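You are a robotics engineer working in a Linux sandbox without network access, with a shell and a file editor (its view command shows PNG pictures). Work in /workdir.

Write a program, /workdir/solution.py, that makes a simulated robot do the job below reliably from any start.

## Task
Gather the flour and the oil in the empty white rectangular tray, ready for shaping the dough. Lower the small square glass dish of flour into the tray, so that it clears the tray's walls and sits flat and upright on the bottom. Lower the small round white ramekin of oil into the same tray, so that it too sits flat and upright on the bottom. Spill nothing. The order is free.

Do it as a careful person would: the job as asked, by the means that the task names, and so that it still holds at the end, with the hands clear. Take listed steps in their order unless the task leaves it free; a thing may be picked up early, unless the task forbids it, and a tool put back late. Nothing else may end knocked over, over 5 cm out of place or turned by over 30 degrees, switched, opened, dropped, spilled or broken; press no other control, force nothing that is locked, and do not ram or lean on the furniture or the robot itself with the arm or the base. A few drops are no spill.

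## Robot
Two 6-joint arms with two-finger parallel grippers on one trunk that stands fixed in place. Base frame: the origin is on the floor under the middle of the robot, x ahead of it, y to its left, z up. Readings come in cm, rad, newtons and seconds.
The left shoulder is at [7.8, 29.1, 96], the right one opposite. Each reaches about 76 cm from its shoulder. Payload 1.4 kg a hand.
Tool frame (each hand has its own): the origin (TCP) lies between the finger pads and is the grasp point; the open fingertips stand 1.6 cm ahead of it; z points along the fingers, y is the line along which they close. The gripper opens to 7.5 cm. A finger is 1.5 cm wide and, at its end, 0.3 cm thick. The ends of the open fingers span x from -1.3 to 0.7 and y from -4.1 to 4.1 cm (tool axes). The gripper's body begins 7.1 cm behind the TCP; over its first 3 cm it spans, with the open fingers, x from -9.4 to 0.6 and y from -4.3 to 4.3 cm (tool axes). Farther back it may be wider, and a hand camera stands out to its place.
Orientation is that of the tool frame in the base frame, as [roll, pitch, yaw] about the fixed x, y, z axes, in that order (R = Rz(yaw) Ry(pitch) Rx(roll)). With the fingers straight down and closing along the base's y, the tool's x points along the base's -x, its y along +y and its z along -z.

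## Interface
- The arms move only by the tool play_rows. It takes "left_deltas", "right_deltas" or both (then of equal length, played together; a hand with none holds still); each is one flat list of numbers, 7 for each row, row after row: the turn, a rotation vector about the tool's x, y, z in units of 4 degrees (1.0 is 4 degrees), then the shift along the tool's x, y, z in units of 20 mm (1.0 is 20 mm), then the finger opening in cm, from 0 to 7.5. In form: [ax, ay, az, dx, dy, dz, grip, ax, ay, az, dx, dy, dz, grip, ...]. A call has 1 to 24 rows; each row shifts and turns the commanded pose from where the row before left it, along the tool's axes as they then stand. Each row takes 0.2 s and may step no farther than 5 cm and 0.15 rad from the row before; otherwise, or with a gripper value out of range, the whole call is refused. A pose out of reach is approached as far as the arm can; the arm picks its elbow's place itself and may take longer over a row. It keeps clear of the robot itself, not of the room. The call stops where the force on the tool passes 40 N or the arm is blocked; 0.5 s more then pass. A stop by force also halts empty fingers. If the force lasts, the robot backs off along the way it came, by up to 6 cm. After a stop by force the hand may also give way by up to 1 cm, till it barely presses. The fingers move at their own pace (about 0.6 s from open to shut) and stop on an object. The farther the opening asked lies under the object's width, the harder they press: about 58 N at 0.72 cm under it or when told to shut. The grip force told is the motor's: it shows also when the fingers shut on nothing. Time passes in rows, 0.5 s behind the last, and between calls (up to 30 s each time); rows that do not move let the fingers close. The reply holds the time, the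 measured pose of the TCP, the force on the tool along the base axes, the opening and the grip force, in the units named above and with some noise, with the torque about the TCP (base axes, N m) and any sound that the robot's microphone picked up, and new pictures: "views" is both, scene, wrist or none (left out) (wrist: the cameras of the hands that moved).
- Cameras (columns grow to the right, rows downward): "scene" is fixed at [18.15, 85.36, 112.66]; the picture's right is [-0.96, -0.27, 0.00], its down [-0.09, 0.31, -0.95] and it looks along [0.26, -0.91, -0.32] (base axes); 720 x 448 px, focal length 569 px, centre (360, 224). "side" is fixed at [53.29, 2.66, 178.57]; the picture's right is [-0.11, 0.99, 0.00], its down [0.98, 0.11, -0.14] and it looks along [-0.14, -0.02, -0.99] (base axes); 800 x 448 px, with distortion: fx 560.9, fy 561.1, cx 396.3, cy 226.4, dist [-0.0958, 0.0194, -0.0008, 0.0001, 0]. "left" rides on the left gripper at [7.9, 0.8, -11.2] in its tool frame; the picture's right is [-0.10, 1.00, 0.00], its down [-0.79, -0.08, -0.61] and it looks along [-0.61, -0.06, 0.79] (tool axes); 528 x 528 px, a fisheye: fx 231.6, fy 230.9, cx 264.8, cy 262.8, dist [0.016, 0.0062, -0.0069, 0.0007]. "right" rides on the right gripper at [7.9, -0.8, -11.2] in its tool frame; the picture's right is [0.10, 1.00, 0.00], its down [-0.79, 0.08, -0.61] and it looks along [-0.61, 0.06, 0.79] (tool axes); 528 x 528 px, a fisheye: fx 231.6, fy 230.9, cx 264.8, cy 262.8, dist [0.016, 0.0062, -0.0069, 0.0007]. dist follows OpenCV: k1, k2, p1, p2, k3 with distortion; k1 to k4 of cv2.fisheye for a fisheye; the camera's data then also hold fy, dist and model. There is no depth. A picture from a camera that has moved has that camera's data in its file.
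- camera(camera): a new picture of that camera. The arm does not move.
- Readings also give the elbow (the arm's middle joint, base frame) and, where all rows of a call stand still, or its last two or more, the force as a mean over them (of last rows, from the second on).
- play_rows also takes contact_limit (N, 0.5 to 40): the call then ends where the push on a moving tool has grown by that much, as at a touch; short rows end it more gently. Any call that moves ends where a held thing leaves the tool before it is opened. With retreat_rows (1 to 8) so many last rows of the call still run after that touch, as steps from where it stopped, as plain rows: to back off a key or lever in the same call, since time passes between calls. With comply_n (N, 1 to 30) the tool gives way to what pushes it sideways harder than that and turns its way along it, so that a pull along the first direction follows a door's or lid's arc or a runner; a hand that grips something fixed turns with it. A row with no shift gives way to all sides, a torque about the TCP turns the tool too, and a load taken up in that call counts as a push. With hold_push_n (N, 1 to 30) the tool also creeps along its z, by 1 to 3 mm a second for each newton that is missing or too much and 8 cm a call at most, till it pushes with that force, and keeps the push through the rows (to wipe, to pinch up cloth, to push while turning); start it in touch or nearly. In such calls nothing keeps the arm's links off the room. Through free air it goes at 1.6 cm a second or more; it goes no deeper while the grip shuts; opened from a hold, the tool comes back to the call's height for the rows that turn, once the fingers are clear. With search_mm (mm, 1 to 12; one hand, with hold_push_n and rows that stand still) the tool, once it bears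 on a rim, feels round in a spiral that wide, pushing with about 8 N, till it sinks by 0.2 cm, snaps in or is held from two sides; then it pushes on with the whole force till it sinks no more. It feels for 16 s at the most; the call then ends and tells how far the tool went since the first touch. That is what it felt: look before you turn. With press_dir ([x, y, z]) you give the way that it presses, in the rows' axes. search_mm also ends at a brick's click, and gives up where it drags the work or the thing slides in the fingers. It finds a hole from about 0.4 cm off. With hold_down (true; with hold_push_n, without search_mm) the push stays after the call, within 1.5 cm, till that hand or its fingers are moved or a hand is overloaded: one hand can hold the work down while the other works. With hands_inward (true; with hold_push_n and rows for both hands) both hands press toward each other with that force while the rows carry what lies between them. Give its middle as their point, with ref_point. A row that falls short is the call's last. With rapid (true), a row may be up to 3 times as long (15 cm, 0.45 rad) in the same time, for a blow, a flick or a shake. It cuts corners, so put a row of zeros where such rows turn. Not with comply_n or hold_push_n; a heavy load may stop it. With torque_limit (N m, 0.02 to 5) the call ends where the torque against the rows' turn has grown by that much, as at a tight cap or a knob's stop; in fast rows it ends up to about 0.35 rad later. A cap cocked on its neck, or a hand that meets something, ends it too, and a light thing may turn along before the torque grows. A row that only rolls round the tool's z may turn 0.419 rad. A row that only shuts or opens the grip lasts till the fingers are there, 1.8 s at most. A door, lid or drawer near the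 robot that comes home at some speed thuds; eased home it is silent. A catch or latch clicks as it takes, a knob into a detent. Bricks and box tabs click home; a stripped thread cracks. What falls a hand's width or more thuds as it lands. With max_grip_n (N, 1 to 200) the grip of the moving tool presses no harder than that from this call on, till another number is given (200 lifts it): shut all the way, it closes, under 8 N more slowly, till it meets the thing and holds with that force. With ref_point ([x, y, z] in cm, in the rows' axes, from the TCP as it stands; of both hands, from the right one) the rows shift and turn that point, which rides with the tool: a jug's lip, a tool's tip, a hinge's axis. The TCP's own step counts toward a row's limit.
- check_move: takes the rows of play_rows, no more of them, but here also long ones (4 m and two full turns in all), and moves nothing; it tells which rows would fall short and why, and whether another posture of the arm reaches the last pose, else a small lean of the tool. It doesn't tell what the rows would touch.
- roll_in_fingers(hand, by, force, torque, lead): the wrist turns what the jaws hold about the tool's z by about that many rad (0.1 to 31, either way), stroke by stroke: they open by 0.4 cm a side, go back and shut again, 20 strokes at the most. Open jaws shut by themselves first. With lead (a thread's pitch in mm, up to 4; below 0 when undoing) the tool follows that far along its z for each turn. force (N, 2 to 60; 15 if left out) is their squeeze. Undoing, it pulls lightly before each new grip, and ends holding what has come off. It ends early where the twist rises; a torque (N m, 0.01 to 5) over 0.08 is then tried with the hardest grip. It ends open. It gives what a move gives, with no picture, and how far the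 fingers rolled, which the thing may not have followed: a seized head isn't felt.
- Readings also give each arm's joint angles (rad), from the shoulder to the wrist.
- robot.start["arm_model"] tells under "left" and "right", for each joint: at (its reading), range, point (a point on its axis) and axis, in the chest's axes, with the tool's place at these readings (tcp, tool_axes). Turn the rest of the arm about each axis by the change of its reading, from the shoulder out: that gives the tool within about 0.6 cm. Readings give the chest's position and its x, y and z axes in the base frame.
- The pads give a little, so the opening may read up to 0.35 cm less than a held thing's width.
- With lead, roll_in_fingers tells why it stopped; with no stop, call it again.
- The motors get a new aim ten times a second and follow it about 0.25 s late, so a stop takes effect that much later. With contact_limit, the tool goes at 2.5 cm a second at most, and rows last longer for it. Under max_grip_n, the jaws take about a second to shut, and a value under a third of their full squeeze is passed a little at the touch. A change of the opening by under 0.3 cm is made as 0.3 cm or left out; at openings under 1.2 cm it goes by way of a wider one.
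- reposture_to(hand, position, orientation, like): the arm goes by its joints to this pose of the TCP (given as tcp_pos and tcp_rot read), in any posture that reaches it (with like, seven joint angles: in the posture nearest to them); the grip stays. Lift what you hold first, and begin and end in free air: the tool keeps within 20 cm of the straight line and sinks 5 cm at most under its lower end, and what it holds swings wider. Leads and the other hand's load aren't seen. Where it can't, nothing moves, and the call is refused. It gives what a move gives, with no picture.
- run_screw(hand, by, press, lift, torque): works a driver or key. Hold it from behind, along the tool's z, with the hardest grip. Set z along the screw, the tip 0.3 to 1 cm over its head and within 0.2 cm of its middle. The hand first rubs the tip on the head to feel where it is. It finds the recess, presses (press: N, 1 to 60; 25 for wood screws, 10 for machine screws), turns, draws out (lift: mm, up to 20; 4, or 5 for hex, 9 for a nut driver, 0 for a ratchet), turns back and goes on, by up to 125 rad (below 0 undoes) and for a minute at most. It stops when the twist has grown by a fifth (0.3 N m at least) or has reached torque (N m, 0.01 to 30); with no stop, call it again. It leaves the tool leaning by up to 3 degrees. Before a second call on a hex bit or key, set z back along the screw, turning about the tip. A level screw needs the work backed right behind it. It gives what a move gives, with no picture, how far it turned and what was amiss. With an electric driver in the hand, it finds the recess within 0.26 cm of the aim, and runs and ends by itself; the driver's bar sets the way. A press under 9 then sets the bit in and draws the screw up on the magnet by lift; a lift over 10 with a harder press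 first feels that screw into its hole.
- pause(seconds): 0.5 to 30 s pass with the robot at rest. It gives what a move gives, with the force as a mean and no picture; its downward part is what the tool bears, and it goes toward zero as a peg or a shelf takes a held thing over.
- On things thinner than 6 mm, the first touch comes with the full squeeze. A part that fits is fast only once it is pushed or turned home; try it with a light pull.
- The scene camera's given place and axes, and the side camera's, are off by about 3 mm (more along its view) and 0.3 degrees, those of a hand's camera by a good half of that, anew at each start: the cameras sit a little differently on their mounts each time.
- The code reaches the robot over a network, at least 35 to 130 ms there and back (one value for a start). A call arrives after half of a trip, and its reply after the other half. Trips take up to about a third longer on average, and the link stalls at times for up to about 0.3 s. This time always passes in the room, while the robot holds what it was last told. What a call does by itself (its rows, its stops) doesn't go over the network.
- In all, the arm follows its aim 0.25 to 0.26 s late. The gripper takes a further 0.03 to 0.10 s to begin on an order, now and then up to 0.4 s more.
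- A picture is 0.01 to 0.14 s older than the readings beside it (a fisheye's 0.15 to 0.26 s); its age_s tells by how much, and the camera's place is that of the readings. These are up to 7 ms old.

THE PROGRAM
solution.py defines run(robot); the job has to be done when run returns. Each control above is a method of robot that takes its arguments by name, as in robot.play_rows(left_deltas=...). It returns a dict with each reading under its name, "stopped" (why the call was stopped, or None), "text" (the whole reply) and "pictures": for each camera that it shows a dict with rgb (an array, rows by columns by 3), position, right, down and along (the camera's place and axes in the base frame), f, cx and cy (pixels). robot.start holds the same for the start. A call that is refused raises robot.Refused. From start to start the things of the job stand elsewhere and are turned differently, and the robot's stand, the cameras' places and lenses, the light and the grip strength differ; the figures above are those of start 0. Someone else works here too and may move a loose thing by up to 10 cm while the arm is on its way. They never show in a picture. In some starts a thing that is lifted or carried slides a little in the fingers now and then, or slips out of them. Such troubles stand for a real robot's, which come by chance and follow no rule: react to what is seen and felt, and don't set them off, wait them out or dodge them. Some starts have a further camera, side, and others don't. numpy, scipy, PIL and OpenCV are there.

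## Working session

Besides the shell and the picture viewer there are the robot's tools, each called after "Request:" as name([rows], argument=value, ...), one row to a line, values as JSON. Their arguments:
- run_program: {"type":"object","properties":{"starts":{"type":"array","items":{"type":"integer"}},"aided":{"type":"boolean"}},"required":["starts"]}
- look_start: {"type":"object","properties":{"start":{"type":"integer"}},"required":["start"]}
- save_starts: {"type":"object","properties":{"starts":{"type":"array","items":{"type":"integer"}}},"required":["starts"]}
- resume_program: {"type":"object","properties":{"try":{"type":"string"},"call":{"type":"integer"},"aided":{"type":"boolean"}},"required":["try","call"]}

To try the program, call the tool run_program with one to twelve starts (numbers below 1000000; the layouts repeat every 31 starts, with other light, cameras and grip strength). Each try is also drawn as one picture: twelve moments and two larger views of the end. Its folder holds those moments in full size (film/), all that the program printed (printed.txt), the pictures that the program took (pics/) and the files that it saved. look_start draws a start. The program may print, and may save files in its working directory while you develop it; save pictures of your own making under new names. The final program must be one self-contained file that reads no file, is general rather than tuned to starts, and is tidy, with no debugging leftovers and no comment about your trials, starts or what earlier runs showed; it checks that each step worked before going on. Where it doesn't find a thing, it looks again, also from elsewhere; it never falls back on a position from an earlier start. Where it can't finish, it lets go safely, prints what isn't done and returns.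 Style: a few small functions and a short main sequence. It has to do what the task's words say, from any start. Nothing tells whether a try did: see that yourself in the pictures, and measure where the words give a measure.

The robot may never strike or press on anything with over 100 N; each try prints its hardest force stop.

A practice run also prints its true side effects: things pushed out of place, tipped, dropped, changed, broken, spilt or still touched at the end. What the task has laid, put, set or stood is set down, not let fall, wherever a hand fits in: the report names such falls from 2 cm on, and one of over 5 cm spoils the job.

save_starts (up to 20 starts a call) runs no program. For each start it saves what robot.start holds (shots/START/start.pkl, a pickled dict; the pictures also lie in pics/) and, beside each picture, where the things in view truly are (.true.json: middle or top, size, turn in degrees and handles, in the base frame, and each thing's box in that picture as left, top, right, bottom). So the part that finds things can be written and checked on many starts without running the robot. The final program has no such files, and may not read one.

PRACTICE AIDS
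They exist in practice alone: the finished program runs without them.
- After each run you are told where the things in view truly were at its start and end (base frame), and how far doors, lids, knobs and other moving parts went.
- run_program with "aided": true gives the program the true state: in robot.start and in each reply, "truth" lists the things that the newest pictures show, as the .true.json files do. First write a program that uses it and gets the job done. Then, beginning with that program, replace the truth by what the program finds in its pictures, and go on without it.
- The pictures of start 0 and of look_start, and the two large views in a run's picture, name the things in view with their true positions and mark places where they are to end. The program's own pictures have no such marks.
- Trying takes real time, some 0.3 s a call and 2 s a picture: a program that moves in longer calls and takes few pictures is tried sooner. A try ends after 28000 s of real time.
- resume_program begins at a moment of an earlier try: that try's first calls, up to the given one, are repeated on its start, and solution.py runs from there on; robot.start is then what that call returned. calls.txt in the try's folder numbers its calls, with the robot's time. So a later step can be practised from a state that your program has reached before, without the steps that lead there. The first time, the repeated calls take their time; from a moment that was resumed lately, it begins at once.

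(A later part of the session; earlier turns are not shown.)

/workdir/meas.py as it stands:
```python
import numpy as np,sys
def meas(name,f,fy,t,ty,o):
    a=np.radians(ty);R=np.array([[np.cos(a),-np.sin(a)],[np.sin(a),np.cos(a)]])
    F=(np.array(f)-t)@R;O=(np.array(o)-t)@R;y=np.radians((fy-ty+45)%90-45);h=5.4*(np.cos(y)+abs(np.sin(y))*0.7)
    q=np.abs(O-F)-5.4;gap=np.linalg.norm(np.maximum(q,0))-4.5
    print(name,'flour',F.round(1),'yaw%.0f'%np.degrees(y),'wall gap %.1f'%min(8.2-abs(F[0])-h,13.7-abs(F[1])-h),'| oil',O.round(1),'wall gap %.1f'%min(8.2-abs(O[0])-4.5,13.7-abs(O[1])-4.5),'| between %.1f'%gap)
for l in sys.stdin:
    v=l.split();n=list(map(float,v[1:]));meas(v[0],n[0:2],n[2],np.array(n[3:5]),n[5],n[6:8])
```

Request:
run_program(starts=[220,221,222,223,224,225,226,227,228,229,230])

```text
start 220: the program ran to its end; ended at 136 s after 77 calls; force stops 0; side effects: none; picture: runs/019_start220/film.png
truly, at the start (base frame, cm): flour tub middle [48.5, 3.3, 78.6], turned -28.0 degrees; dough tray top [33.4, 21.8, 76.4], turned 37.0 degrees; oil dish middle [63.8, -17.7, 78.3], turned 56.0 degrees; dough tray middle [33.4, 21.8, 78.5], turned 37.0 degrees; mozzarella piece middle [58.4, 23.9, 79.4], turned -35.0 degrees; mozzarella piece middle [57.5, 27.2, 79.0], turned -55.0 degrees; mozzarella piece middle [60.3, 22.3, 79.5], turned -42.0 degrees; mozzarella piece middle [59.8, 25.5, 79.1], turned -47.0 degrees; mozzarella piece middle [59.9, 26.7, 77.8], turned -59.0 degrees; flowered plate middle [47.3, 42.7, 76.9], turned -45.0 degrees; mozzarella piece middle [62.5, 25.3, 80.1], turned -11.0 degrees; square bowl middle [61.5, 28.3, 80.4], turned -45.0 degrees; mozzarella piece middle [62.4, 22.1, 78.4], turned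 -53.0 degrees; mozzarella piece middle [64.0, 22.8, 80.5], turned -44.0 degrees; mozzarella piece middle [63.2, 28.0, 77.4], turned -45.0 degrees; mozzarella piece middle [66.2, 24.0, 79.8], turned -46.0 degrees
truly, at the end (base frame, cm): flour tub middle [37.3, 17.4, 79.0], turned -53.0 degrees; dough tray top [33.5, 21.9, 76.4], turned 37.0 degrees; oil dish middle [29.3, 27.6, 78.7], turned 112.0 degrees; wooden spoon middle [21.2, 63.6, 76.8], turned -49.0 degrees; flowered plate middle [47.3, 42.7, 76.9], turned -45.0 degrees; bottle cap middle [61.0, 56.8, 106.1], turned 59.0 degrees; pastry brush middle [13.4, 60.1, 76.6], turned -40.0 degrees; pepper mill middle [37.5, 71.4, 85.0], turned -45.0 degrees; dough tray middle [33.5, 21.9, 78.5], turned 37.0 degrees; flour spoon middle [25.8, 69.6, 76.9], turned -42.0 degrees; olive oil bottle middle [61.0, 56.8, 91.3], turned 59.0 degrees; basil sprig middle [57.0, 39.6, 78.6], turned -52.0 degrees; salt shaker middle [33.9, 77.8, 80.4], turned -45.0 degrees; mozzarella piece middle [57.5, 27.2, 79.0], turned -55.0 degrees

start 221: the program ran to its end; ended at 194 s after 110 calls; force stops 0; side effects: none; picture: runs/019_start221/film.png
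truly, at the start (base frame, cm): flour tub middle [69.4, -7.3, 78.6], turned 18.0 degrees; dough tray top [40.1, 16.2, 76.4], turned -123.0 degrees; oil dish middle [64.6, -24.2, 78.3], turned 118.0 degrees; dough tray middle [40.1, 16.2, 78.5], turned -123.0 degrees; flowered plate middle [54.3, 35.6, 76.9], turned -45.0 degrees; mozzarella piece middle [65.5, 16.8, 79.4], turned -35.0 degrees; mozzarella piece middle [64.6, 20.2, 79.0], turned -55.0 degrees; mozzarella piece middle [67.4, 15.2, 79.5], turned -42.0 degrees; mozzarella piece middle [66.8, 18.5, 79.1], turned -47.0 degrees; mozzarella piece middle [67.0, 19.7, 77.8], turned -59.0 degrees; square bowl middle [68.5, 21.2, 80.4], turned -45.0 degrees; mozzarella piece middle [69.6, 18.2, 80.1], turned -11.0 degrees; mozzarella piece middle [69.4, 15.0, 78.4], turned -53.0 degrees; mozzarella piece middle [71.1, 15.7, 80.5], turned -44.0 degrees
truly, at the end (base frame, cm): flour tub middle [35.1, 20.0, 79.0], turned 56.0 degrees; dough tray top [40.1, 16.2, 76.4], turned -123.0 degrees; oil dish middle [45.4, 13.0, 78.7], turned 164.0 degrees; wooden spoon middle [28.3, 56.6, 76.8], turned -49.0 degrees; pastry brush middle [20.5, 53.0, 76.6], turned -40.0 degrees; pepper mill middle [44.5, 64.4, 85.0], turned -45.0 degrees; flour spoon middle [32.9, 62.6, 76.9], turned -42.0 degrees; salt shaker middle [41.0, 70.7, 80.4], turned -45.0 degrees; bottle cap middle [68.1, 49.7, 106.1], turned 59.0 degrees; flowered plate middle [54.3, 35.6, 76.9], turned -45.0 degrees; dough tray middle [40.1, 16.2, 78.5], turned -123.0 degrees; olive oil bottle middle [68.1, 49.7, 91.3], turned 59.0 degrees

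start 222: the program ran to its end; ended at 234 s after 133 calls; force stops 0; side effects: none; picture: runs/019_start222/film.png
truly, at the start (base frame, cm): flour tub middle [56.3, 11.7, 78.6], turned 166.0 degrees; dough tray top [33.4, 23.8, 76.4], turned -57.0 degrees; oil dish middle [67.7, -3.8, 78.3], turned -159.0 degrees; dough tray middle [33.4, 23.8, 78.5], turned -57.0 degrees; mozzarella piece middle [61.9, 27.4, 79.4], turned -35.0 degrees; flowered plate middle [50.8, 46.2, 76.9], turned -45.0 degrees; mozzarella piece middle [61.1, 30.8, 79.0], turned -55.0 degrees; mozzarella piece middle [63.8, 25.8, 79.5], turned -42.0 degrees; mozzarella piece middle [63.3, 29.1, 79.1], turned -47.0 degrees; mozzarella piece middle [63.5, 30.3, 77.8], turned -59.0 degrees; square bowl middle [65.0, 31.8, 80.4], turned -45.0 degrees; mozzarella piece middle [66.0, 28.9, 80.1], turned -11.0 degrees; mozzarella piece middle [65.9, 25.6, 78.4], turned -53.0 degrees; mozzarella piece middle [67.5, 26.3, 80.5], turned -44.0 degrees; mozzarella piece middle [66.5, 29.4, 78.6], turned -39.0 degrees; mozzarella piece middle [66.8, 31.5, 77.4], turned -45.0 degrees
truly, at the end (base frame, cm): flour tub middle [38.6, 26.9, 79.0], turned -146.0 degrees; dough tray top [33.4, 23.8, 76.4], turned -57.0 degrees; oil dish middle [28.4, 20.8, 78.7], turned 176.0 degrees; dough tray middle [33.4, 23.8, 78.5], turned -57.0 degrees; pastry brush middle [16.9, 63.6, 76.6], turned -40.0 degrees; wooden spoon middle [24.7, 67.2, 76.8], turned -49.0 degrees; flowered plate middle [50.8, 46.2, 76.9], turned -45.0 degrees; bottle cap middle [64.6, 60.3, 106.1], turned 59.0 degrees; flour spoon middle [29.3, 73.2, 76.9], turned -42.0 degrees; pepper mill middle [41.0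, 75.0, 85.0], turned -45.0 degrees; olive oil bottle middle [64.6, 60.3, 91.3], turned 59.0 degrees; basil sprig middle [60.5, 43.1, 78.6], turned -52.0 degrees; mozzarella piece middle [61.1, 30.8, 79.0], turned -55.0 degrees
Setback: the ramekin has slid in the fingers.
Setback: the ramekin has left the fingers.

start 223: the program ran to its end; ended at 134 s after 78 calls; force stops 0; side effects: none; picture: runs/019_start223/film.png
truly, at the start (base frame, cm): flour tub middle [46.5, -43.8, 78.6], turned 12.0 degrees; dough tray top [42.1, -7.4, 76.4], turned 152.0 degrees; oil dish middle [47.7, -57.9, 78.3], turned -20.0 degrees; dough tray middle [42.1, -7.4, 78.5], turned 152.0 degrees
truly, at the end (base frame, cm): flour tub middle [44.8, -2.5, 79.0], turned 62.0 degrees; dough tray top [42.1, -7.4, 76.4], turned 152.0 degrees; oil dish middle [38.7, -12.9, 78.7], turned 19.0 degrees; mozzarella piece middle [63.4, -31.9, 79.5], turned -87.0 degrees

start 224: the program ran to its end; ended at 293 s after 160 calls; force stops 0; side effects: none; picture: runs/019_start224/film.png
truly, at the start (base frame, cm): flour tub middle [53.7, -9.5, 78.6], turned -169.0 degrees; dough tray top [36.7, 10.4, 76.4], turned -120.0 degrees; oil dish middle [74.5, -8.8, 78.3], turned 81.0 degrees; dough tray middle [36.7, 10.4, 78.5], turned -120.0 degrees; mozzarella piece middle [65.5, 16.8, 79.4], turned -35.0 degrees; mozzarella piece middle [64.6, 20.1, 79.0], turned -55.0 degrees; flowered plate middle [54.4, 35.6, 76.9], turned -45.0 degrees; mozzarella piece middle [67.4, 15.2, 79.5], turned -42.0 degrees; mozzarella piece middle [66.8, 18.5, 79.1], turned -47.0 degrees; mozzarella piece middle [67.0, 19.6, 77.8], turned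 -59.0 degrees; mozzarella piece middle [69.6, 18.2, 80.1], turned -11.0 degrees; square bowl middle [68.5, 21.2, 80.4], turned -45.0 degrees; mozzarella piece middle [69.4, 15.0, 78.4], turned -53.0 degrees; mozzarella piece middle [71.1, 15.7, 80.5], turned -44.0 degrees; mozzarella piece middle [70.3, 20.9, 77.4], turned -45.0 degrees
truly, at the end (base frame, cm): flour tub middle [31.8, 13.3, 79.0], turned -120.0 degrees; dough tray top [36.7, 10.4, 76.4], turned -120.0 degrees; oil dish middle [41.8, 7.4, 78.7], turned 85.0 degrees; pastry brush middle [20.5, 53.0, 76.6], turned -40.0 degrees; wooden spoon middle [28.3, 56.6, 76.8], turned -49.0 degrees; flour spoon middle [32.9, 62.6, 76.9], turned -42.0 degrees; pepper mill middle [44.5, 64.3, 85.0], turned -45.0 degrees; salt shaker middle [41.0, 70.7, 80.4], turned -45.0 degrees; flowered plate middle [54.4, 35.6, 76.9], turned -45.0 degrees; bottle cap middle [68.1, 49.7, 106.1], turned 59.0 degrees; olive oil bottle middle [68.1, 49.7, 91.3], turned 59.0 degrees
Setback: the ramekin has left the fingers.
Setback: the ramekin has slid in the fingers.

start 225: the program ran to its end; ended at 142 s after 78 calls; force stops 0; side effects: none; picture: runs/019_start225/film.png
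truly, at the start (base frame, cm): flour tub middle [48.9, -7.1, 78.6], turned 159.0 degrees; dough tray top [36.7, 15.9, 76.4], turned -155.0 degrees; oil dish middle [66.5, -18.5, 78.3], turned -150.0 degrees; dough tray middle [36.7, 15.9, 78.5], turned -155.0 degrees; mozzarella piece middle [65.5, 16.8, 79.4], turned -35.0 degrees; mozzarella piece middle [64.6, 20.1, 79.0], turned -55.0 degrees; flowered plate middle [54.4, 35.6, 76.9], turned -45.0 degrees; mozzarella piece middle [67.4, 15.2, 79.5], turned -42.0 degrees; mozzarella piece middle [66.8, 18.5, 79.1], turned -47.0 degrees; mozzarella piece middle [67.0, 19.6, 77.8], turned -59.0 degrees; mozzarella piece middle [69.6, 18.2, 80.1], turned -11.0 degrees; square bowl middle [68.5, 21.2, 80.4], turned -45.0 degrees; mozzarella piece middle [69.4, 15.0, 78.4], turned -53.0 degrees; mozzarella piece middle [71.1, 15.7, 80.5], turned -44.0 degrees
truly, at the end (base frame, cm): flour tub middle [39.2, 10.7, 79.0], turned -155.0 degrees; dough tray top [36.7, 15.9, 76.4], turned -155.0 degrees; oil dish middle [33.7, 22.7, 78.7], turned -114.0 degrees; pastry brush middle [20.5, 53.0, 76.6], turned -40.0 degrees; wooden spoon middle [28.3, 56.6, 76.8], turned -49.0 degrees; flour spoon middle [32.9, 62.6, 76.9], turned -42.0 degrees; pepper mill middle [44.5, 64.3, 85.0], turned -45.0 degrees; salt shaker middle [41.0, 70.7, 80.4], turned -45.0 degrees; bottle cap middle [68.1, 49.7, 106.1], turned 59.0 degrees; flowered plate middle [54.4, 35.6, 76.9], turned -45.0 degrees; dough tray middle [36.7, 15.9, 78.5], turned -155.0 degrees; olive oil bottle middle [68.1, 49.7, 91.3], turned 59.0 degrees

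start 226: the program ran to its end; ended at 136 s after 77 calls; force stops 0; side effects: none; picture: runs/019_start226/film.png
truly, at the start (base frame, cm): flour tub middle [46.0, -5.4, 78.6], turned -45.0 degrees; dough tray top [31.6, 17.4, 76.4], turned 37.0 degrees; oil dish middle [68.9, -11.0, 78.3], turned 48.0 degrees; dough tray middle [31.6, 17.4, 78.5], turned 37.0 degrees; mozzarella piece middle [62.0, 20.3, 79.4], turned -35.0 degrees; mozzarella piece middle [61.1, 23.7, 79.0], turned -55.0 degrees; mozzarella piece middle [63.8, 18.7, 79.5], turned -42.0 degrees; mozzarella piece middle [63.3, 22.0, 79.1], turned -47.0 degrees; mozzarella piece middle [63.5, 23.2, 77.8], turned -59.0 degrees; mozzarella piece middle [66.0, 21.8, 80.1], turned -11.0 degrees; flowered plate middle [50.8, 39.2, 76.9], turned -45.0 degrees; mozzarella piece middle [65.9, 18.5, 78.4], turned -53.0 degrees; square bowl middle [65.0, 24.7, 80.4], turned -45.0 degrees; mozzarella piece middle [67.5, 19.2, 80.5], turned -44.0 degrees; mozzarella piece middle [66.8, 24.4, 77.4], turned -45.0 degrees; mozzarella piece middle [69.7, 20.5, 79.8], turned -46.0 degrees
truly, at the end (base frame, cm): flour tub middle [35.5, 12.5, 79.0], turned -54.0 degrees; dough tray top [31.6, 17.4, 76.4], turned 37.0 degrees; oil dish middle [27.8, 21.9, 78.7], turned 121.0 degrees; wooden spoon middle [24.7, 60.1, 76.8], turned -49.0 degrees; pastry brush middle [17.0, 56.6, 76.6], turned -40.0 degrees; pepper mill middle [41.0, 67.9, 85.0], turned -45.0 degrees; flour spoon middle [29.3, 66.1, 76.9], turned -42.0 degrees; flowered plate middle [50.8, 39.2, 76.9], turned -45.0 degrees; bottle cap middle [64.6, 53.2, 106.1], turned 59.0 degrees; dough tray middle [31.6, 17.4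, 78.5], turned 37.0 degrees; olive oil bottle middle [64.6, 53.2, 91.3], turned 59.0 degrees; basil sprig middle [60.5, 36.0, 78.6], turned -52.0 degrees

start 227: the program ran to its end; ended at 186 s after 102 calls; force stops 0; side effects: none; picture: runs/019_start227/film.png
truly, at the start (base frame, cm): flour tub middle [54.2, 0.6, 78.6], turned -93.0 degrees; dough tray top [35.1, 17.3, 76.4], turned 43.0 degrees; oil dish middle [74.7, -4.2, 78.3], turned -138.0 degrees; dough tray middle [35.1, 17.3, 78.5], turned 43.0 degrees; mozzarella piece middle [62.0, 20.3, 79.4], turned -35.0 degrees; mozzarella piece middle [61.1, 23.7, 79.0], turned -55.0 degrees; flowered plate middle [50.8, 39.2, 76.9], turned -45.0 degrees; mozzarella piece middle [63.8, 18.7, 79.5], turned -42.0 degrees; mozzarella piece middle [63.3, 22.0, 79.1], turned -47.0 degrees; mozzarella piece middle [63.5, 23.2, 77.8], turned -59.0 degrees; mozzarella piece middle [66.0, 21.8, 80.1], turned -11.0 degrees; square bowl middle [65.0, 24.7, 80.4], turned -45.0 degrees; mozzarella piece middle [65.9, 18.5, 78.4], turned -53.0 degrees; mozzarella piece middle [67.5, 19.2, 80.5], turned -44.0 degrees; mozzarella piece middle [66.8, 24.4, 77.4], turned -45.0 degrees; basil sprig middle [60.5, 36.0, 78.6], turned -52.0 degrees
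truly, at the end (base frame, cm): flour tub middle [38.8, 13.3, 79.0], turned -47.0 degrees; dough tray top [35.1, 17.3, 76.4], turned 43.0 degrees; oil dish middle [30.2, 23.0, 78.7], turned -125.0 degrees; wooden spoon middle [24.7, 60.1, 76.8], turned -49.0 degrees; pastry brush middle [17.0, 56.6, 76.6], turned -40.0 degrees; pepper mill middle [41.0, 67.9, 85.0], turned -45.0 degrees; flour spoon middle [29.3, 66.1, 76.9], turned -42.0 degrees; flowered plate middle [50.8, 39.2, 76.9], turned -45.0 degrees; bottle cap middle [64.6, 53.2, 106.1], turned 59.0 degrees; dough tray middle [35.1, 17.3, 78.5], turned 43.0 degrees; salt shaker middle [37.5, 74.2, 80.4], turned -45.0 degrees; olive oil bottle middle [64.6, 53.2, 91.3], turned 59.0 degrees; basil sprig middle [60.5, 36.0, 78.6], turned -52.0 degrees

start 228: the program ran to its end; ended at 143 s after 79 calls; force stops 0; side effects: none; picture: runs/019_start228/film.png
truly, at the start (base frame, cm): flour tub middle [55.6, -2.1, 78.6], turned 39.0 degrees; dough tray top [38.0, 17.2, 76.4], turned -151.0 degrees; oil dish middle [63.6, -16.3, 78.3], turned 101.0 degrees; dough tray middle [38.0, 17.2, 78.5], turned -151.0 degrees; mozzarella piece middle [62.0, 20.3, 79.4], turned -35.0 degrees; mozzarella piece middle [61.1, 23.7, 79.0], turned -55.0 degrees; mozzarella piece middle [63.8, 18.7, 79.5], turned -42.0 degrees; mozzarella piece middle [63.3, 22.0, 79.1], turned -47.0 degrees; mozzarella piece middle [64.2, 20.3, 77.8], turned -43.0 degrees; mozzarella piece middle [63.5, 23.2, 77.8], turned -59.0 degrees; mozzarella piece middle [66.0, 21.8, 80.1], turned -11.0 degrees; flowered plate middle [50.8, 39.2, 76.9], turned -45.0 degrees; mozzarella piece middle [65.9, 18.5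, 78.4], turned -53.0 degrees; mozzarella crumb middle [61.0, 29.3, 77.3], turned -30.0 degrees; square bowl middle [65.0, 24.7, 80.4], turned -45.0 degrees; mozzarella crumb middle [62.9, 25.8, 76.9], turned -43.0 degrees
truly, at the end (base frame, cm): flour tub middle [40.7, 13.3, 79.0], turned 32.0 degrees; dough tray top [38.0, 17.2, 76.4], turned -151.0 degrees; oil dish middle [34.1, 24.2, 78.7], turned 136.0 degrees; wooden spoon middle [24.7, 60.1, 76.8], turned -49.0 degrees; pastry brush middle [17.0, 56.6, 76.6], turned -40.0 degrees; pepper mill middle [41.0, 67.9, 85.0], turned -45.0 degrees; flour spoon middle [29.3, 66.1, 76.9], turned -42.0 degrees; flowered plate middle [50.8, 39.2, 76.9], turned -45.0 degrees; bottle cap middle [64.6, 53.2, 106.1], turned 59.0 degrees; dough tray middle [38.0, 17.2, 78.5], turned -151.0 degrees; salt shaker middle [37.5, 74.2, 80.4], turned -45.0 degrees; olive oil bottle middle [64.6, 53.2, 91.3], turned 59.0 degrees; basil sprig middle [60.5, 36.0, 78.6], turned -52.0 degrees

start 229: the program ran to its end; ended at 180 s after 101 calls; force stops 0; side effects: none; picture: runs/019_start229/film.png
truly, at the start (base frame, cm): flour tub middle [59.7, -0.8, 78.6], turned 113.0 degrees; dough tray top [40.8, 16.4, 76.4], turned 49.0 degrees; oil dish middle [72.3, -18.5, 78.3], turned 70.0 degrees; dough tray middle [40.8, 16.4, 78.5], turned 49.0 degrees; mozzarella piece middle [62.0, 20.3, 79.4], turned -35.0 degrees; mozzarella piece middle [61.1, 23.7, 79.0], turned -55.0 degrees; mozzarella piece middle [63.8, 18.8, 79.5], turned -42.0 degrees
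truly, at the end (base frame, cm): flour tub middle [45.8, 12.0, 79.0], turned 137.0 degrees; dough tray top [40.8, 16.4, 76.4], turned 49.0 degrees; oil dish middle [35.6, 21.1, 78.7], turned 118.0 degrees; wooden spoon middle [24.7, 60.1, 76.8], turned -49.0 degrees; pastry brush middle [16.9, 56.6, 76.6], turned -40.0 degrees; pepper mill middle [41.0, 67.9, 85.0], turned -45.0 degrees; flour spoon middle [29.3, 66.1, 76.9], turned -42.0 degrees; flowered plate middle [50.8, 39.2, 76.9], turned -45.0 degrees; bottle cap middle [64.6, 53.3, 106.1], turned 59.0 degrees; salt shaker middle [37.4, 74.3, 80.4], turned -45.0 degrees; olive oil bottle middle [64.6, 53.3, 91.3], turned 59.0 degrees; dough tray middle [40.8, 16.4, 78.5], turned 49.0 degrees; basil sprig middle [60.5, 36.1, 78.6], turned -52.0 degrees
Setback: the ramekin has left the fingers.

start 230: the program ran to its end; ended at 278 s after 147 calls; force stops 0; side effects: none; picture: runs/019_start230/film.png
truly, at the start (base frame, cm): flour tub middle [58.6, -1.8, 78.6], turned -66.0 degrees; dough tray top [43.6, 20.5, 76.4], turned 52.0 degrees; oil dish middle [72.7, -9.5, 78.3], turned -112.0 degrees; dough tray middle [43.6, 20.5, 78.5], turned 52.0 degrees; mozzarella piece middle [65.5, 23.9, 79.4], turned -35.0 degrees; mozzarella piece middle [64.6, 27.2, 79.0], turned -55.0 degrees; mozzarella piece middle [67.4, 22.3, 79.5], turned -42.0 degrees; mozzarella piece middle [66.8, 25.5, 79.1], turned -47.0 degrees; mozzarella piece middle [67.7, 23.8, 77.8], turned -43.0 degrees; flowered plate middle [54.4, 42.7, 76.9], turned -45.0 degrees; mozzarella piece middle [67.0, 26.7, 77.8], turned -59.0 degrees; mozzarella piece middle [69.6, 25.3, 80.1], turned -11.0 degrees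; mozzarella piece middle [69.4, 22.1, 78.4], turned -53.0 degrees; mozzarella crumb middle [66.5, 29.3, 76.9], turned -43.0 degrees; square bowl middle [68.5, 28.3, 80.4], turned -45.0 degrees; mozzarella piece middle [71.1, 22.8, 80.5], turned -44.0 degrees
truly, at the end (base frame, cm): flour tub middle [48.0, 17.2, 79.0], turned -38.0 degrees; dough tray top [43.6, 20.5, 76.4], turned 52.0 degrees; oil dish middle [37.6, 24.8, 78.7], turned -49.0 degrees; pastry brush middle [20.5, 60.1, 76.6], turned -40.0 degrees; wooden spoon middle [28.3, 63.6, 76.8], turned -49.0 degrees; flour spoon middle [32.9, 69.6, 76.9], turned -42.0 degrees; flowered plate middle [54.4, 42.7, 76.9], turned -45.0 degrees; pepper mill middle [44.5, 71.4, 85.0], turned -45.0 degrees; dough tray middle [43.6, 20.5, 78.5], turned 52.0 degrees; bottle cap middle [68.1, 56.8, 106.1], turned 59.0 degrees
Setback: the flour dish has left the fingers.
Setback: the left hand does not get to its place.
```

```bash
cd /workdir && python meas.py <<'EOF'
220 37.3 17.4 -53 33.5 21.9 37 29.3 27.6
221 35.1 20.0 56 40.1 16.2 -123 45.4 13.0
222 38.6 26.9 -146 33.4 23.8 -57 28.4 20.8
223 44.8 -2.5 62 42.1 -7.4 152 38.7 -12.9
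224 31.8 13.3 -120 36.7 10.4 -120 41.8 7.4
225 39.2 10.7 -155 36.7 15.9 -155 33.7 22.7
226 35.5 12.5 -54 31.6 17.4 37 27.8 21.9
227 38.8 13.3 -47 35.1 17.3 43 30.2 23.0
228 40.7 13.3 32 38.0 17.2 -151 34.1 24.2
229 45.8 12.0 137 40.8 16.4 49 35.6 21.1
230 48.0 17.2 -38 43.6 20.5 52 37.6 24.8
EOF
```

```text
220 flour [ 0.3 -5.9] yaw0 wall gap 2.4 | oil [0.1 7.1] wall gap 2.1 | between 3.1
221 flour [-0.5 -6.3] yaw-1 wall gap 2.0 | oil [-0.2  6.2] wall gap 3.0 | between 2.6
222 flour [0.2 6. ] yaw1 wall gap 2.2 | oil [-0.2 -5.8] wall gap 3.4 | between 2.0
223 flour [-0.1 -5.6] yaw0 wall gap 2.7 | oil [0.4 6.5] wall gap 2.7 | between 2.1
224 flour [-0.1 -5.7] yaw0 wall gap 2.6 | oil [0.  5.9] wall gap 3.3 | between 1.7
225 flour [-0.1  5.8] yaw0 wall gap 2.5 | oil [-0.2 -7.4] wall gap 1.8 | between 3.3
226 flour [ 0.2 -6.3] yaw-1 wall gap 2.0 | oil [-0.3  5.9] wall gap 3.3 | between 2.2
227 flour [-0.  -5.4] yaw0 wall gap 2.8 | oil [0.3 7.5] wall gap 1.7 | between 3.1
228 flour [-0.5  4.7] yaw3 wall gap 2.1 | oil [ 0. -8.] wall gap 1.2 | between 2.8
229 flour [-0.  -6.7] yaw-2 wall gap 1.5 | oil [0.1 7. ] wall gap 2.2 | between 3.8
230 flour [ 0.1 -5.5] yaw0 wall gap 2.7 | oil [-0.3  7.4] wall gap 1.8 | between 3.0
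```

View /workdir/runs/019_start230/film.png

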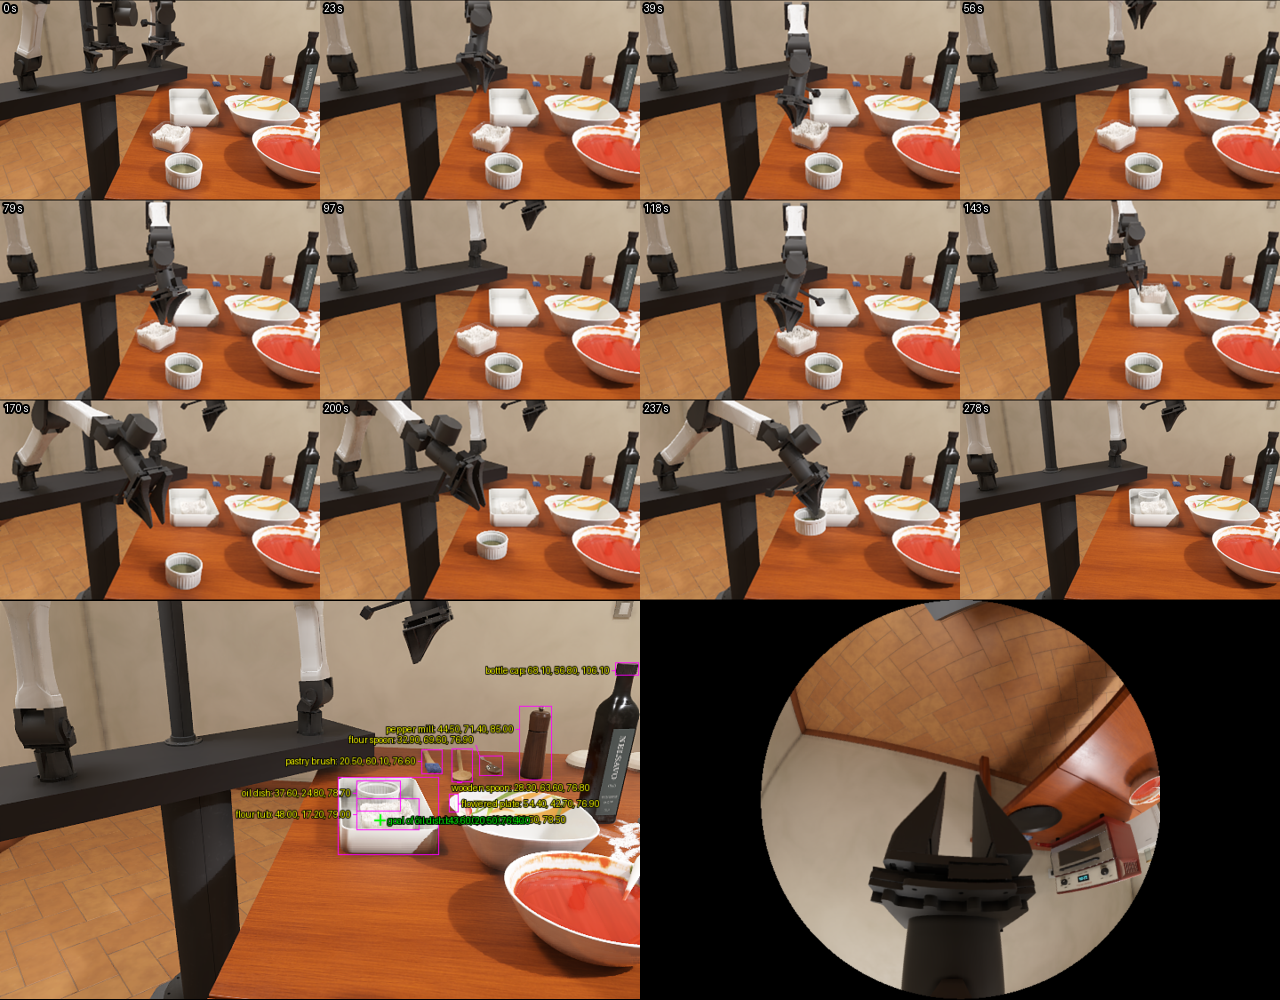

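Request:
run_program(starts=[231,232,233,234,235,236,237,238,239,240])

```text
start 231: the program ran to its end; ended at 321 s after 163 calls; force stops 0; side effects: oil dish tipped; spilled 33 ml or g; something was spilt; oil dish was let fall 4 cm into its place; picture: runs/020_start231/film.png
truly, at the start (base frame, cm): flour tub middle [60.5, -0.5, 78.6], turned 110.0 degrees; dough tray top [37.4, 13.1, 76.4], turned 51.0 degrees; oil dish middle [74.0, -6.2, 78.3], turned -136.0 degrees; dough tray middle [37.4, 13.1, 78.5], turned 51.0 degrees; flowered plate middle [57.9, 39.2, 76.9], turned -45.0 degrees; mozzarella piece middle [68.1, 23.7, 79.0], turned -55.0 degrees; mozzarella piece middle [69.0, 20.3, 79.4], turned -35.0 degrees; mozzarella crumb middle [68.1, 29.4, 77.3], turned -30.0 degrees; mozzarella piece middle [70.4, 22.0, 79.1], turned -47.0 degrees; mozzarella piece middle [70.9, 18.8, 79.5], turned -42.0 degrees; mozzarella piece middle [70.5, 23.2, 77.8], turned -59.0 degrees; square bowl middle [72.1, 24.8, 80.4], turned -45.0 degrees; mozzarella piece middle [73.1, 21.8, 80.1], turned -11.0 degrees; pastry brush middle [24.0, 56.6, 76.6], turned -40.0 degrees; mozzarella piece middle [72.9, 18.6, 78.4], turned -53.0 degrees; mozzarella piece middle [74.6, 19.3, 80.5], turned -44.0 degrees
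truly, at the end (base frame, cm): flour tub middle [33.1, 17.3, 79.0], turned 142.0 degrees; dough tray top [37.3, 13.1, 76.4], turned 51.0 degrees; oil dish middle [55.4, 3.6, 80.4], turned -129.0 degrees; pastry brush middle [24.0, 56.6, 76.6], turned -40.0 degrees; wooden spoon middle [31.8, 60.1, 76.8], turned -49.0 degrees; flour spoon middle [36.4, 66.1, 76.9], turned -42.0 degrees; pepper mill middle [48.1, 67.9, 85.0], turned -45.0 degrees; flowered plate middle [57.9, 39.2, 76.9], turned -45.0 degrees; dough tray middle [37.3, 13.1, 78.5], turned 51.0 degrees; salt shaker middle [44.5, 74.3, 80.4], turned -45.0 degrees
Setback: the ramekin has left the fingers.
Setback: the ramekin has left the fingers.
Setback: the ramekin is not to be seen.
Setback: the ramekin is not to be seen.
Not done: the ramekin has not been seen standing in the tray.

start 232: the program ran to its end; ended at 185 s after 105 calls; force stops 0; side effects: none; picture: runs/020_start232/film.png
truly, at the start (base frame, cm): flour tub middle [57.1, -0.3, 78.6], turned 95.0 degrees; dough tray top [41.3, 18.5, 76.4], turned 56.0 degrees; oil dish middle [75.3, -17.0, 78.3], turned 1.0 degrees; dough tray middle [41.3, 18.5, 78.5], turned 56.0 degrees
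truly, at the end (base frame, cm): flour tub middle [45.3, 15.8, 79.0], turned 56.0 degrees; dough tray top [41.3, 18.5, 76.4], turned 56.0 degrees; oil dish middle [35.4, 22.5, 78.7], turned -15.0 degrees; pastry brush middle [20.5, 60.1, 76.6], turned -40.0 degrees; wooden spoon middle [28.3, 63.6, 76.8], turned -49.0 degrees; flour spoon middle [32.9, 69.6, 76.9], turned -42.0 degrees; pepper mill middle [44.5, 71.4, 85.0], turned -45.0 degrees; flowered plate middle [54.4, 42.7, 76.9], turned -45.0 degrees; dough tray middle [41.3, 18.5, 78.5], turned 56.0 degrees; bottle cap middle [68.1, 56.8, 106.1], turned 59.0 degrees; salt shaker middle [41.0, 77.8, 80.4], turned -45.0 degrees

start 233: the program ran to its end; ended at 221 s after 128 calls; force stops 0; side effects: none; picture: runs/020_start233/film.png
truly, at the start (base frame, cm): flour tub middle [45.0, -49.6, 78.6], turned 32.0 degrees; dough tray top [37.4, -9.2, 76.4], turned 12.0 degrees; oil dish middle [43.1, -65.5, 78.3], turned 68.0 degrees; dough tray middle [37.4, -9.2, 78.5], turned 12.0 degrees; mozzarella piece middle [58.4, -31.9, 79.5], turned -87.0 degrees; mozzarella piece middle [58.2, -29.5, 79.4], turned -80.0 degrees; mozzarella piece middle [61.3, -34.2, 80.5], turned -89.0 degrees; mozzarella piece middle [59.7, -33.5, 78.4], turned -98.0 degrees; mozzarella piece middle [59.7, -31.1, 77.8], turned -88.0 degrees; mozzarella piece middle [60.3, -29.2, 79.1], turned -92.0 degrees; mozzarella piece middle [62.1, -31.3, 80.1], turned -56.0 degrees; mozzarella piece middle [59.9, -26.5, 79.0], turned -100.0 degrees; mozzarella piece middle [62.5, -33.9, 78.5], turned -95.0 degrees; mozzarella piece middle [63.8, -34.8, 79.8], turned -91.0 degrees; mozzarella piece middle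 [62.8, -31.3, 78.6], turned -84.0 degrees; mozzarella piece middle [61.3, -28.5, 77.8], turned -104.0 degrees
truly, at the end (base frame, cm): flour tub middle [38.8, -14.4, 79.0], turned 14.0 degrees; dough tray top [37.4, -9.2, 76.4], turned 12.0 degrees; oil dish middle [35.9, -2.0, 78.7], turned 153.0 degrees; mozzarella piece middle [58.4, -31.9, 79.5], turned -87.0 degrees; mozzarella piece middle [58.2, -29.5, 79.4], turned -80.0 degrees; pastry brush middle [52.0, 28.0, 76.6], turned -85.0 degrees; mozzarella piece middle [61.3, -34.2, 80.5], turned -89.0 degrees; mozzarella piece middle [59.7, -33.5, 78.4], turned -98.0 degrees; mozzarella piece middle [62.1, -31.3, 80.1], turned -56.0 degrees; mozzarella piece middle [59.7, -31.1, 77.8], turned -88.0 degrees; mozzarella piece middle [60.3, -29.2, 79.1], turned -92.0 degrees; mozzarella piece middle [63.8, -34.8, 79.8], turned -91.0 degrees; mozzarella piece middle [62.5, -33.9, 78.5], turned -95.0 degrees
truly, parts that move: oven power switch turns from 0 (shut) to 90 (open) degrees: 0 at the start, 0 to 0 on the way, 0 at the end
Setback: the flour dish has slid in the fingers.
Setback: the ramekin has slid in the fingers.

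start 234: the program ran to its end; ended at 409 s after 223 calls; force stops 0; side effects: none; picture: runs/020_start234/film.png
truly, at the start (base frame, cm): flour tub middle [54.7, -8.9, 78.6], turned -116.0 degrees; dough tray top [37.3, 18.3, 76.4], turned -177.0 degrees; oil dish middle [71.0, -2.0, 78.3], turned -161.0 degrees; dough tray middle [37.3, 18.3, 78.5], turned -177.0 degrees; mozzarella piece middle [65.5, 23.9, 79.4], turned -35.0 degrees; mozzarella piece middle [64.6, 27.2, 79.0], turned -55.0 degrees; mozzarella piece middle [67.4, 22.3, 79.5], turned -42.0 degrees; mozzarella piece middle [66.8, 25.6, 79.1], turned -47.0 degrees; flowered plate middle [54.3, 42.7, 76.9], turned -45.0 degrees; mozzarella piece middle [67.0, 26.7, 77.8], turned -59.0 degrees; mozzarella piece middle [69.6, 25.3, 80.1], turned -11.0 degrees
truly, at the end (base frame, cm): flour tub middle [37.8, 12.7, 79.0], turned -87.0 degrees; dough tray top [37.3, 18.3, 76.4], turned -177.0 degrees; oil dish middle [37.2, 25.3, 78.7], turned -149.0 degrees; pastry brush middle [20.5, 60.1, 76.6], turned -40.0 degrees; wooden spoon middle [28.3, 63.7, 76.8], turned -49.0 degrees; flowered plate middle [54.3, 42.7, 76.9], turned -45.0 degrees; flour spoon middle [32.9, 69.7, 76.9], turned -42.0 degrees; dough tray middle [37.3, 18.3, 78.5], turned -177.0 degrees; pepper mill middle [44.5, 71.4, 85.0], turned -45.0 degrees; bottle cap middle [68.1, 56.8, 106.1], turned 59.0 degrees; salt shaker middle [41.0, 77.8, 80.4], turned -45.0 degrees; olive oil bottle middle [68.1, 56.8, 91.3], turned 59.0 degrees
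Setback: the flour dish has left the fingers.
Setback: the flour dish has been moved.
Setback: the flour dish has slid in the fingers.
Setback: the flour dish has been moved.
Setback: the ramekin has left the fingers.
Setback: the ramekin has slid in the fingers.

start 235: the program ran to its end; ended at 181 s after 99 calls; force stops 0; side effects: none; picture: runs/020_start235/film.png
truly, at the start (base frame, cm): flour tub middle [54.8, -15.3, 78.6], turned -146.0 degrees; dough tray top [44.9, 6.7, 76.4], turned 135.0 degrees; oil dish middle [73.1, -11.6, 78.3], turned 62.0 degrees; dough tray middle [44.9, 6.7, 78.5], turned 135.0 degrees; mozzarella piece middle [65.5, 16.8, 79.4], turned -35.0 degrees; mozzarella piece middle [64.6, 20.2, 79.0], turned -55.0 degrees; flowered plate middle [54.3, 35.6, 76.9], turned -45.0 degrees; mozzarella piece middle [67.4, 15.2, 79.5], turned -42.0 degrees
truly, at the end (base frame, cm): flour tub middle [40.7, 2.5, 79.0], turned -136.0 degrees; dough tray top [44.9, 6.7, 76.4], turned 135.0 degrees; oil dish middle [48.0, 10.5, 78.7], turned 65.0 degrees; pastry brush middle [20.5, 53.0, 76.6], turned -40.0 degrees; wooden spoon middle [28.3, 56.6, 76.8], turned -49.0 degrees; pepper mill middle [44.5, 64.4, 85.0], turned -45.0 degrees; flour spoon middle [32.9, 62.6, 76.9], turned -42.0 degrees; flowered plate middle [54.3, 35.6, 76.9], turned -45.0 degrees; salt shaker middle [41.0, 70.7, 80.4], turned -45.0 degrees; bottle cap middle [68.1, 49.7, 106.1], turned 59.0 degrees; olive oil bottle middle [68.1, 49.7, 91.3], turned 59.0 degrees

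start 236: the program ran to its end; ended at 154 s after 85 calls; force stops 0; side effects: none; picture: runs/020_start236/film.png
truly, at the start (base frame, cm): flour tub middle [57.1, -6.9, 78.6], turned -19.0 degrees; dough tray top [30.9, 20.0, 76.4], turned -95.0 degrees; oil dish middle [65.4, -21.0, 78.3], turned -64.0 degrees; dough tray middle [30.9, 20.0, 78.5], turned -95.0 degrees; mozzarella piece middle [62.0, 20.3, 79.4], turned -35.0 degrees; mozzarella piece middle [61.1, 23.7, 79.0], turned -55.0 degrees; mozzarella piece middle [63.8, 18.7, 79.5], turned -42.0 degrees; flowered plate middle [50.8, 39.2, 76.9], turned -45.0 degrees; mozzarella piece middle [63.3, 22.0, 79.1], turned -47.0 degrees; mozzarella piece middle [63.5, 23.2, 77.8], turned -59.0 degrees; mozzarella piece middle [66.0, 21.8, 80.1], turned -11.0 degrees; square bowl middle [65.0, 24.7, 80.4], turned -45.0 degrees; mozzarella piece middle [65.9, 18.5, 78.4], turned -53.0 degrees; mozzarella piece middle [67.5, 19.2, 80.5], turned -44.0 degrees; mozzarella piece middle [66.5, 22.3, 78.6], turned -39.0 degrees; mozzarella piece middle [66.8, 24.4, 77.4], turned -45.0 degrees
truly, at the end (base frame, cm): flour tub middle [36.8, 19.4, 79.0], turned -4.0 degrees; dough tray top [30.9, 20.0, 76.4], turned -95.0 degrees; oil dish middle [24.5, 20.8, 78.7], turned 2.0 degrees; wooden spoon middle [24.7, 60.1, 76.8], turned -49.0 degrees; pepper mill middle [41.0, 67.9, 85.0], turned -45.0 degrees; flour spoon middle [29.3, 66.1, 76.9], turned -42.0 degrees; flowered plate middle [50.8, 39.2, 76.9], turned -45.0 degrees; bottle cap middle [64.6, 53.2, 106.1], turned 59.0 degrees; dough tray middle [30.9, 20.0, 78.5], turned -95.0 degrees; olive oil bottle middle [64.6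, 53.2, 91.3], turned 59.0 degrees; basil sprig middle [60.5, 36.0, 78.6], turned -52.0 degrees

start 237: the program ran to its end; ended at 180 s after 102 calls; force stops 0; side effects: none; picture: runs/020_start237/film.png
truly, at the start (base frame, cm): flour tub middle [59.5, 0.8, 78.6], turned -137.0 degrees; dough tray top [36.6, 13.3, 76.4], turned 74.0 degrees; oil dish middle [71.9, -21.6, 78.3], turned -25.0 degrees; dough tray middle [36.6, 13.3, 78.5], turned 74.0 degrees; mozzarella piece middle [62.0, 20.3, 79.4], turned -35.0 degrees; mozzarella piece middle [63.8, 18.7, 79.5], turned -42.0 degrees; mozzarella piece middle [61.1, 23.7, 79.0], turned -55.0 degrees; mozzarella piece middle [63.3, 22.0, 79.1], turned -47.0 degrees; mozzarella piece middle [63.5, 23.2, 77.8], turned -59.0 degrees; mozzarella piece middle [66.0, 21.8, 80.1], turned -11.0 degrees; mozzarella piece middle [65.9, 18.5, 78.4], turned -53.0 degrees; mozzarella piece middle [67.5, 19.2, 80.5], turned -44.0 degrees; square bowl middle [65.0, 24.7, 80.4], turned -45.0 degrees; flowered plate middle [50.8, 39.2, 76.9], turned -45.0 degrees; mozzarella piece middle [66.8, 24.4, 77.4], turned -45.0 degrees; mozzarella piece middle [69.7, 20.5, 79.8], turned -46.0 degrees
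truly, at the end (base frame, cm): flour tub middle [42.3, 12.0, 79.0], turned -107.0 degrees; dough tray top [36.6, 13.3, 76.4], turned 74.0 degrees; oil dish middle [31.2, 16.4, 78.7], turned 30.0 degrees; wooden spoon middle [24.7, 60.1, 76.8], turned -49.0 degrees; pastry brush middle [17.0, 56.6, 76.6], turned -40.0 degrees; pepper mill middle [41.0, 67.9, 85.0], turned -45.0 degrees; flour spoon middle [29.3, 66.1, 76.9], turned -42.0 degrees; flowered plate middle [50.8, 39.2, 76.9], turned -45.0 degrees; bottle cap middle [64.6, 53.2, 106.1], turned 59.0 degrees; olive oil bottle middle [64.6, 53.2, 91.3], turned 59.0 degrees; dough tray middle [36.6, 13.3, 78.5], turned 74.0 degrees; basil sprig middle [60.5, 36.0, 78.6], turned -52.0 degrees
Setback: the ramekin has left the fingers.

start 238: the program ran to its end; ended at 140 s after 79 calls; force stops 0; side effects: none; picture: runs/020_start238/film.png
truly, at the start (base frame, cm): flour tub middle [59.7, 7.8, 78.6], turned 12.0 degrees; dough tray top [32.4, 15.7, 76.4], turned 44.0 degrees; oil dish middle [63.7, -11.0, 78.3], turned 84.0 degrees; dough tray middle [32.4, 15.7, 78.5], turned 44.0 degrees; mozzarella piece middle [62.0, 27.4, 79.4], turned -35.0 degrees; mozzarella piece middle [61.1, 30.7, 79.0], turned -55.0 degrees; mozzarella piece middle [63.3, 29.1, 79.1], turned -47.0 degrees; flowered plate middle [50.8, 46.2, 76.9], turned -45.0 degrees; mozzarella piece middle [66.0, 28.8, 80.1], turned -11.0 degrees; square bowl middle [65.0, 31.8, 80.4], turned -45.0 degrees
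truly, at the end (base frame, cm): flour tub middle [36.3, 11.4, 79.0], turned -46.0 degrees; dough tray top [32.4, 15.7, 76.4], turned 44.0 degrees; oil dish middle [27.2, 21.4, 78.7], turned 120.0 degrees; pastry brush middle [17.0, 63.6, 76.6], turned -40.0 degrees; flowered plate middle [50.8, 46.2, 76.9], turned -45.0 degrees; wooden spoon middle [24.7, 67.2, 76.8], turned -49.0 degrees; dough tray middle [32.4, 15.7, 78.5], turned 44.0 degrees; bottle cap middle [64.6, 60.3, 106.1], turned 59.0 degrees; flour spoon middle [29.3, 73.2, 76.9], turned -42.0 degrees; pepper mill middle [41.0, 75.0, 85.0], turned -45.0 degrees; olive oil bottle middle [64.6, 60.3, 91.3], turned 59.0 degrees; basil sprig middle [60.5, 43.1, 78.6], turned -52.0 degrees; mozzarella piece middle [61.1, 30.7, 79.0], turned -55.0 degrees

start 239: the program ran to its end; ended at 147 s after 79 calls; force stops 0; side effects: none; picture: runs/020_start239/film.png
truly, at the start (base frame, cm): flour tub middle [64.3, -0.2, 78.6], turned -80.0 degrees; dough tray top [42.6, 18.5, 76.4], turned 44.0 degrees; oil dish middle [64.3, -20.0, 78.3], turned -143.0 degrees; dough tray middle [42.6, 18.5, 78.5], turned 44.0 degrees; mozzarella piece middle [69.0, 20.3, 79.4], turned -35.0 degrees; flowered plate middle [57.9, 39.2, 76.9], turned -45.0 degrees; mozzarella piece middle [68.1, 23.7, 79.0], turned -55.0 degrees; mozzarella piece middle [70.9, 18.7, 79.5], turned -42.0 degrees; mozzarella piece middle [70.4, 22.0, 79.1], turned -47.0 degrees
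truly, at the end (base frame, cm): flour tub middle [38.8, 24.0, 79.0], turned -46.0 degrees; dough tray top [42.6, 18.5, 76.4], turned 44.0 degrees; oil dish middle [46.0, 15.1, 78.7], turned -105.0 degrees; pastry brush middle [24.0, 56.6, 76.6], turned -40.0 degrees; wooden spoon middle [31.8, 60.1, 76.8], turned -49.0 degrees; flour spoon middle [36.4, 66.1, 76.9], turned -42.0 degrees; pepper mill middle [48.1, 67.9, 85.0], turned -45.0 degrees; dough tray middle [42.6, 18.5, 78.5], turned 44.0 degrees; flowered plate middle [57.9, 39.2, 76.9], turned -45.0 degrees; salt shaker middle [44.5, 74.2, 80.4], turned -45.0 degrees; bottle cap middle [71.6, 53.2, 106.1], turned 59.0 degrees

start 240: the program ran to its end; ended at 111 s after 65 calls; force stops 0; side effects: none; picture: runs/020_start240/film.png
truly, at the start (base frame, cm): flour tub middle [49.4, 0.7, 78.6], turned 47.0 degrees; dough tray top [35.1, 22.5, 76.4], turned -51.0 degrees; oil dish middle [58.3, 10.7, 78.3], turned -78.0 degrees; dough tray middle [35.1, 22.5, 78.5], turned -51.0 degrees; mozzarella piece middle [61.9, 27.4, 79.4], turned -35.0 degrees; mozzarella piece middle [61.1, 30.8, 79.0], turned -55.0 degrees; mozzarella piece middle [63.8, 25.8, 79.5], turned -42.0 degrees; mozzarella piece middle [63.3, 29.1, 79.1], turned -47.0 degrees; flowered plate middle [50.8, 46.2, 76.9], turned -45.0 degrees; mozzarella crumb middle [61.0, 36.4, 77.3], turned -30.0 degrees; mozzarella piece middle [63.5, 30.3, 77.8], turned -59.0 degrees; square bowl middle [65.0, 31.8, 80.4], turned -45.0 degrees; mozzarella piece middle [66.0, 28.9, 80.1], turned -11.0 degrees; mozzarella piece middle [65.9, 25.6, 78.4], turned -53.0 degrees; mozzarella piece middle [67.5, 26.3,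 80.5], turned -44.0 degrees; mozzarella piece middle [66.5, 29.4, 78.6], turned -39.0 degrees
truly, at the end (base frame, cm): flour tub middle [30.8, 19.6, 79.0], turned 40.0 degrees; dough tray top [35.1, 22.5, 76.4], turned -51.0 degrees; oil dish middle [40.6, 26.7, 78.7], turned -72.0 degrees; pastry brush middle [16.9, 63.6, 76.6], turned -40.0 degrees; wooden spoon middle [24.7, 67.2, 76.8], turned -49.0 degrees; flowered plate middle [50.8, 46.2, 76.9], turned -45.0 degrees; dough tray middle [35.1, 22.5, 78.5], turned -51.0 degrees; bottle cap middle [64.6, 60.3, 106.1], turned 59.0 degrees; flour spoon middle [29.3, 73.2, 76.9], turned -42.0 degrees; pepper mill middle [41.0, 75.0, 85.0], turned -45.0 degrees; olive oil bottle middle [64.6, 60.3, 91.3], turned 59.0 degrees; basil sprig middle [60.5, 43.1, 78.6], turned -52.0 degrees; mozzarella crumb middle [61.0, 36.4, 77.3], turned -30.0 degrees; mozzarella piece middle [61.1, 30.8, 79.0], turned -55.0 degrees
```

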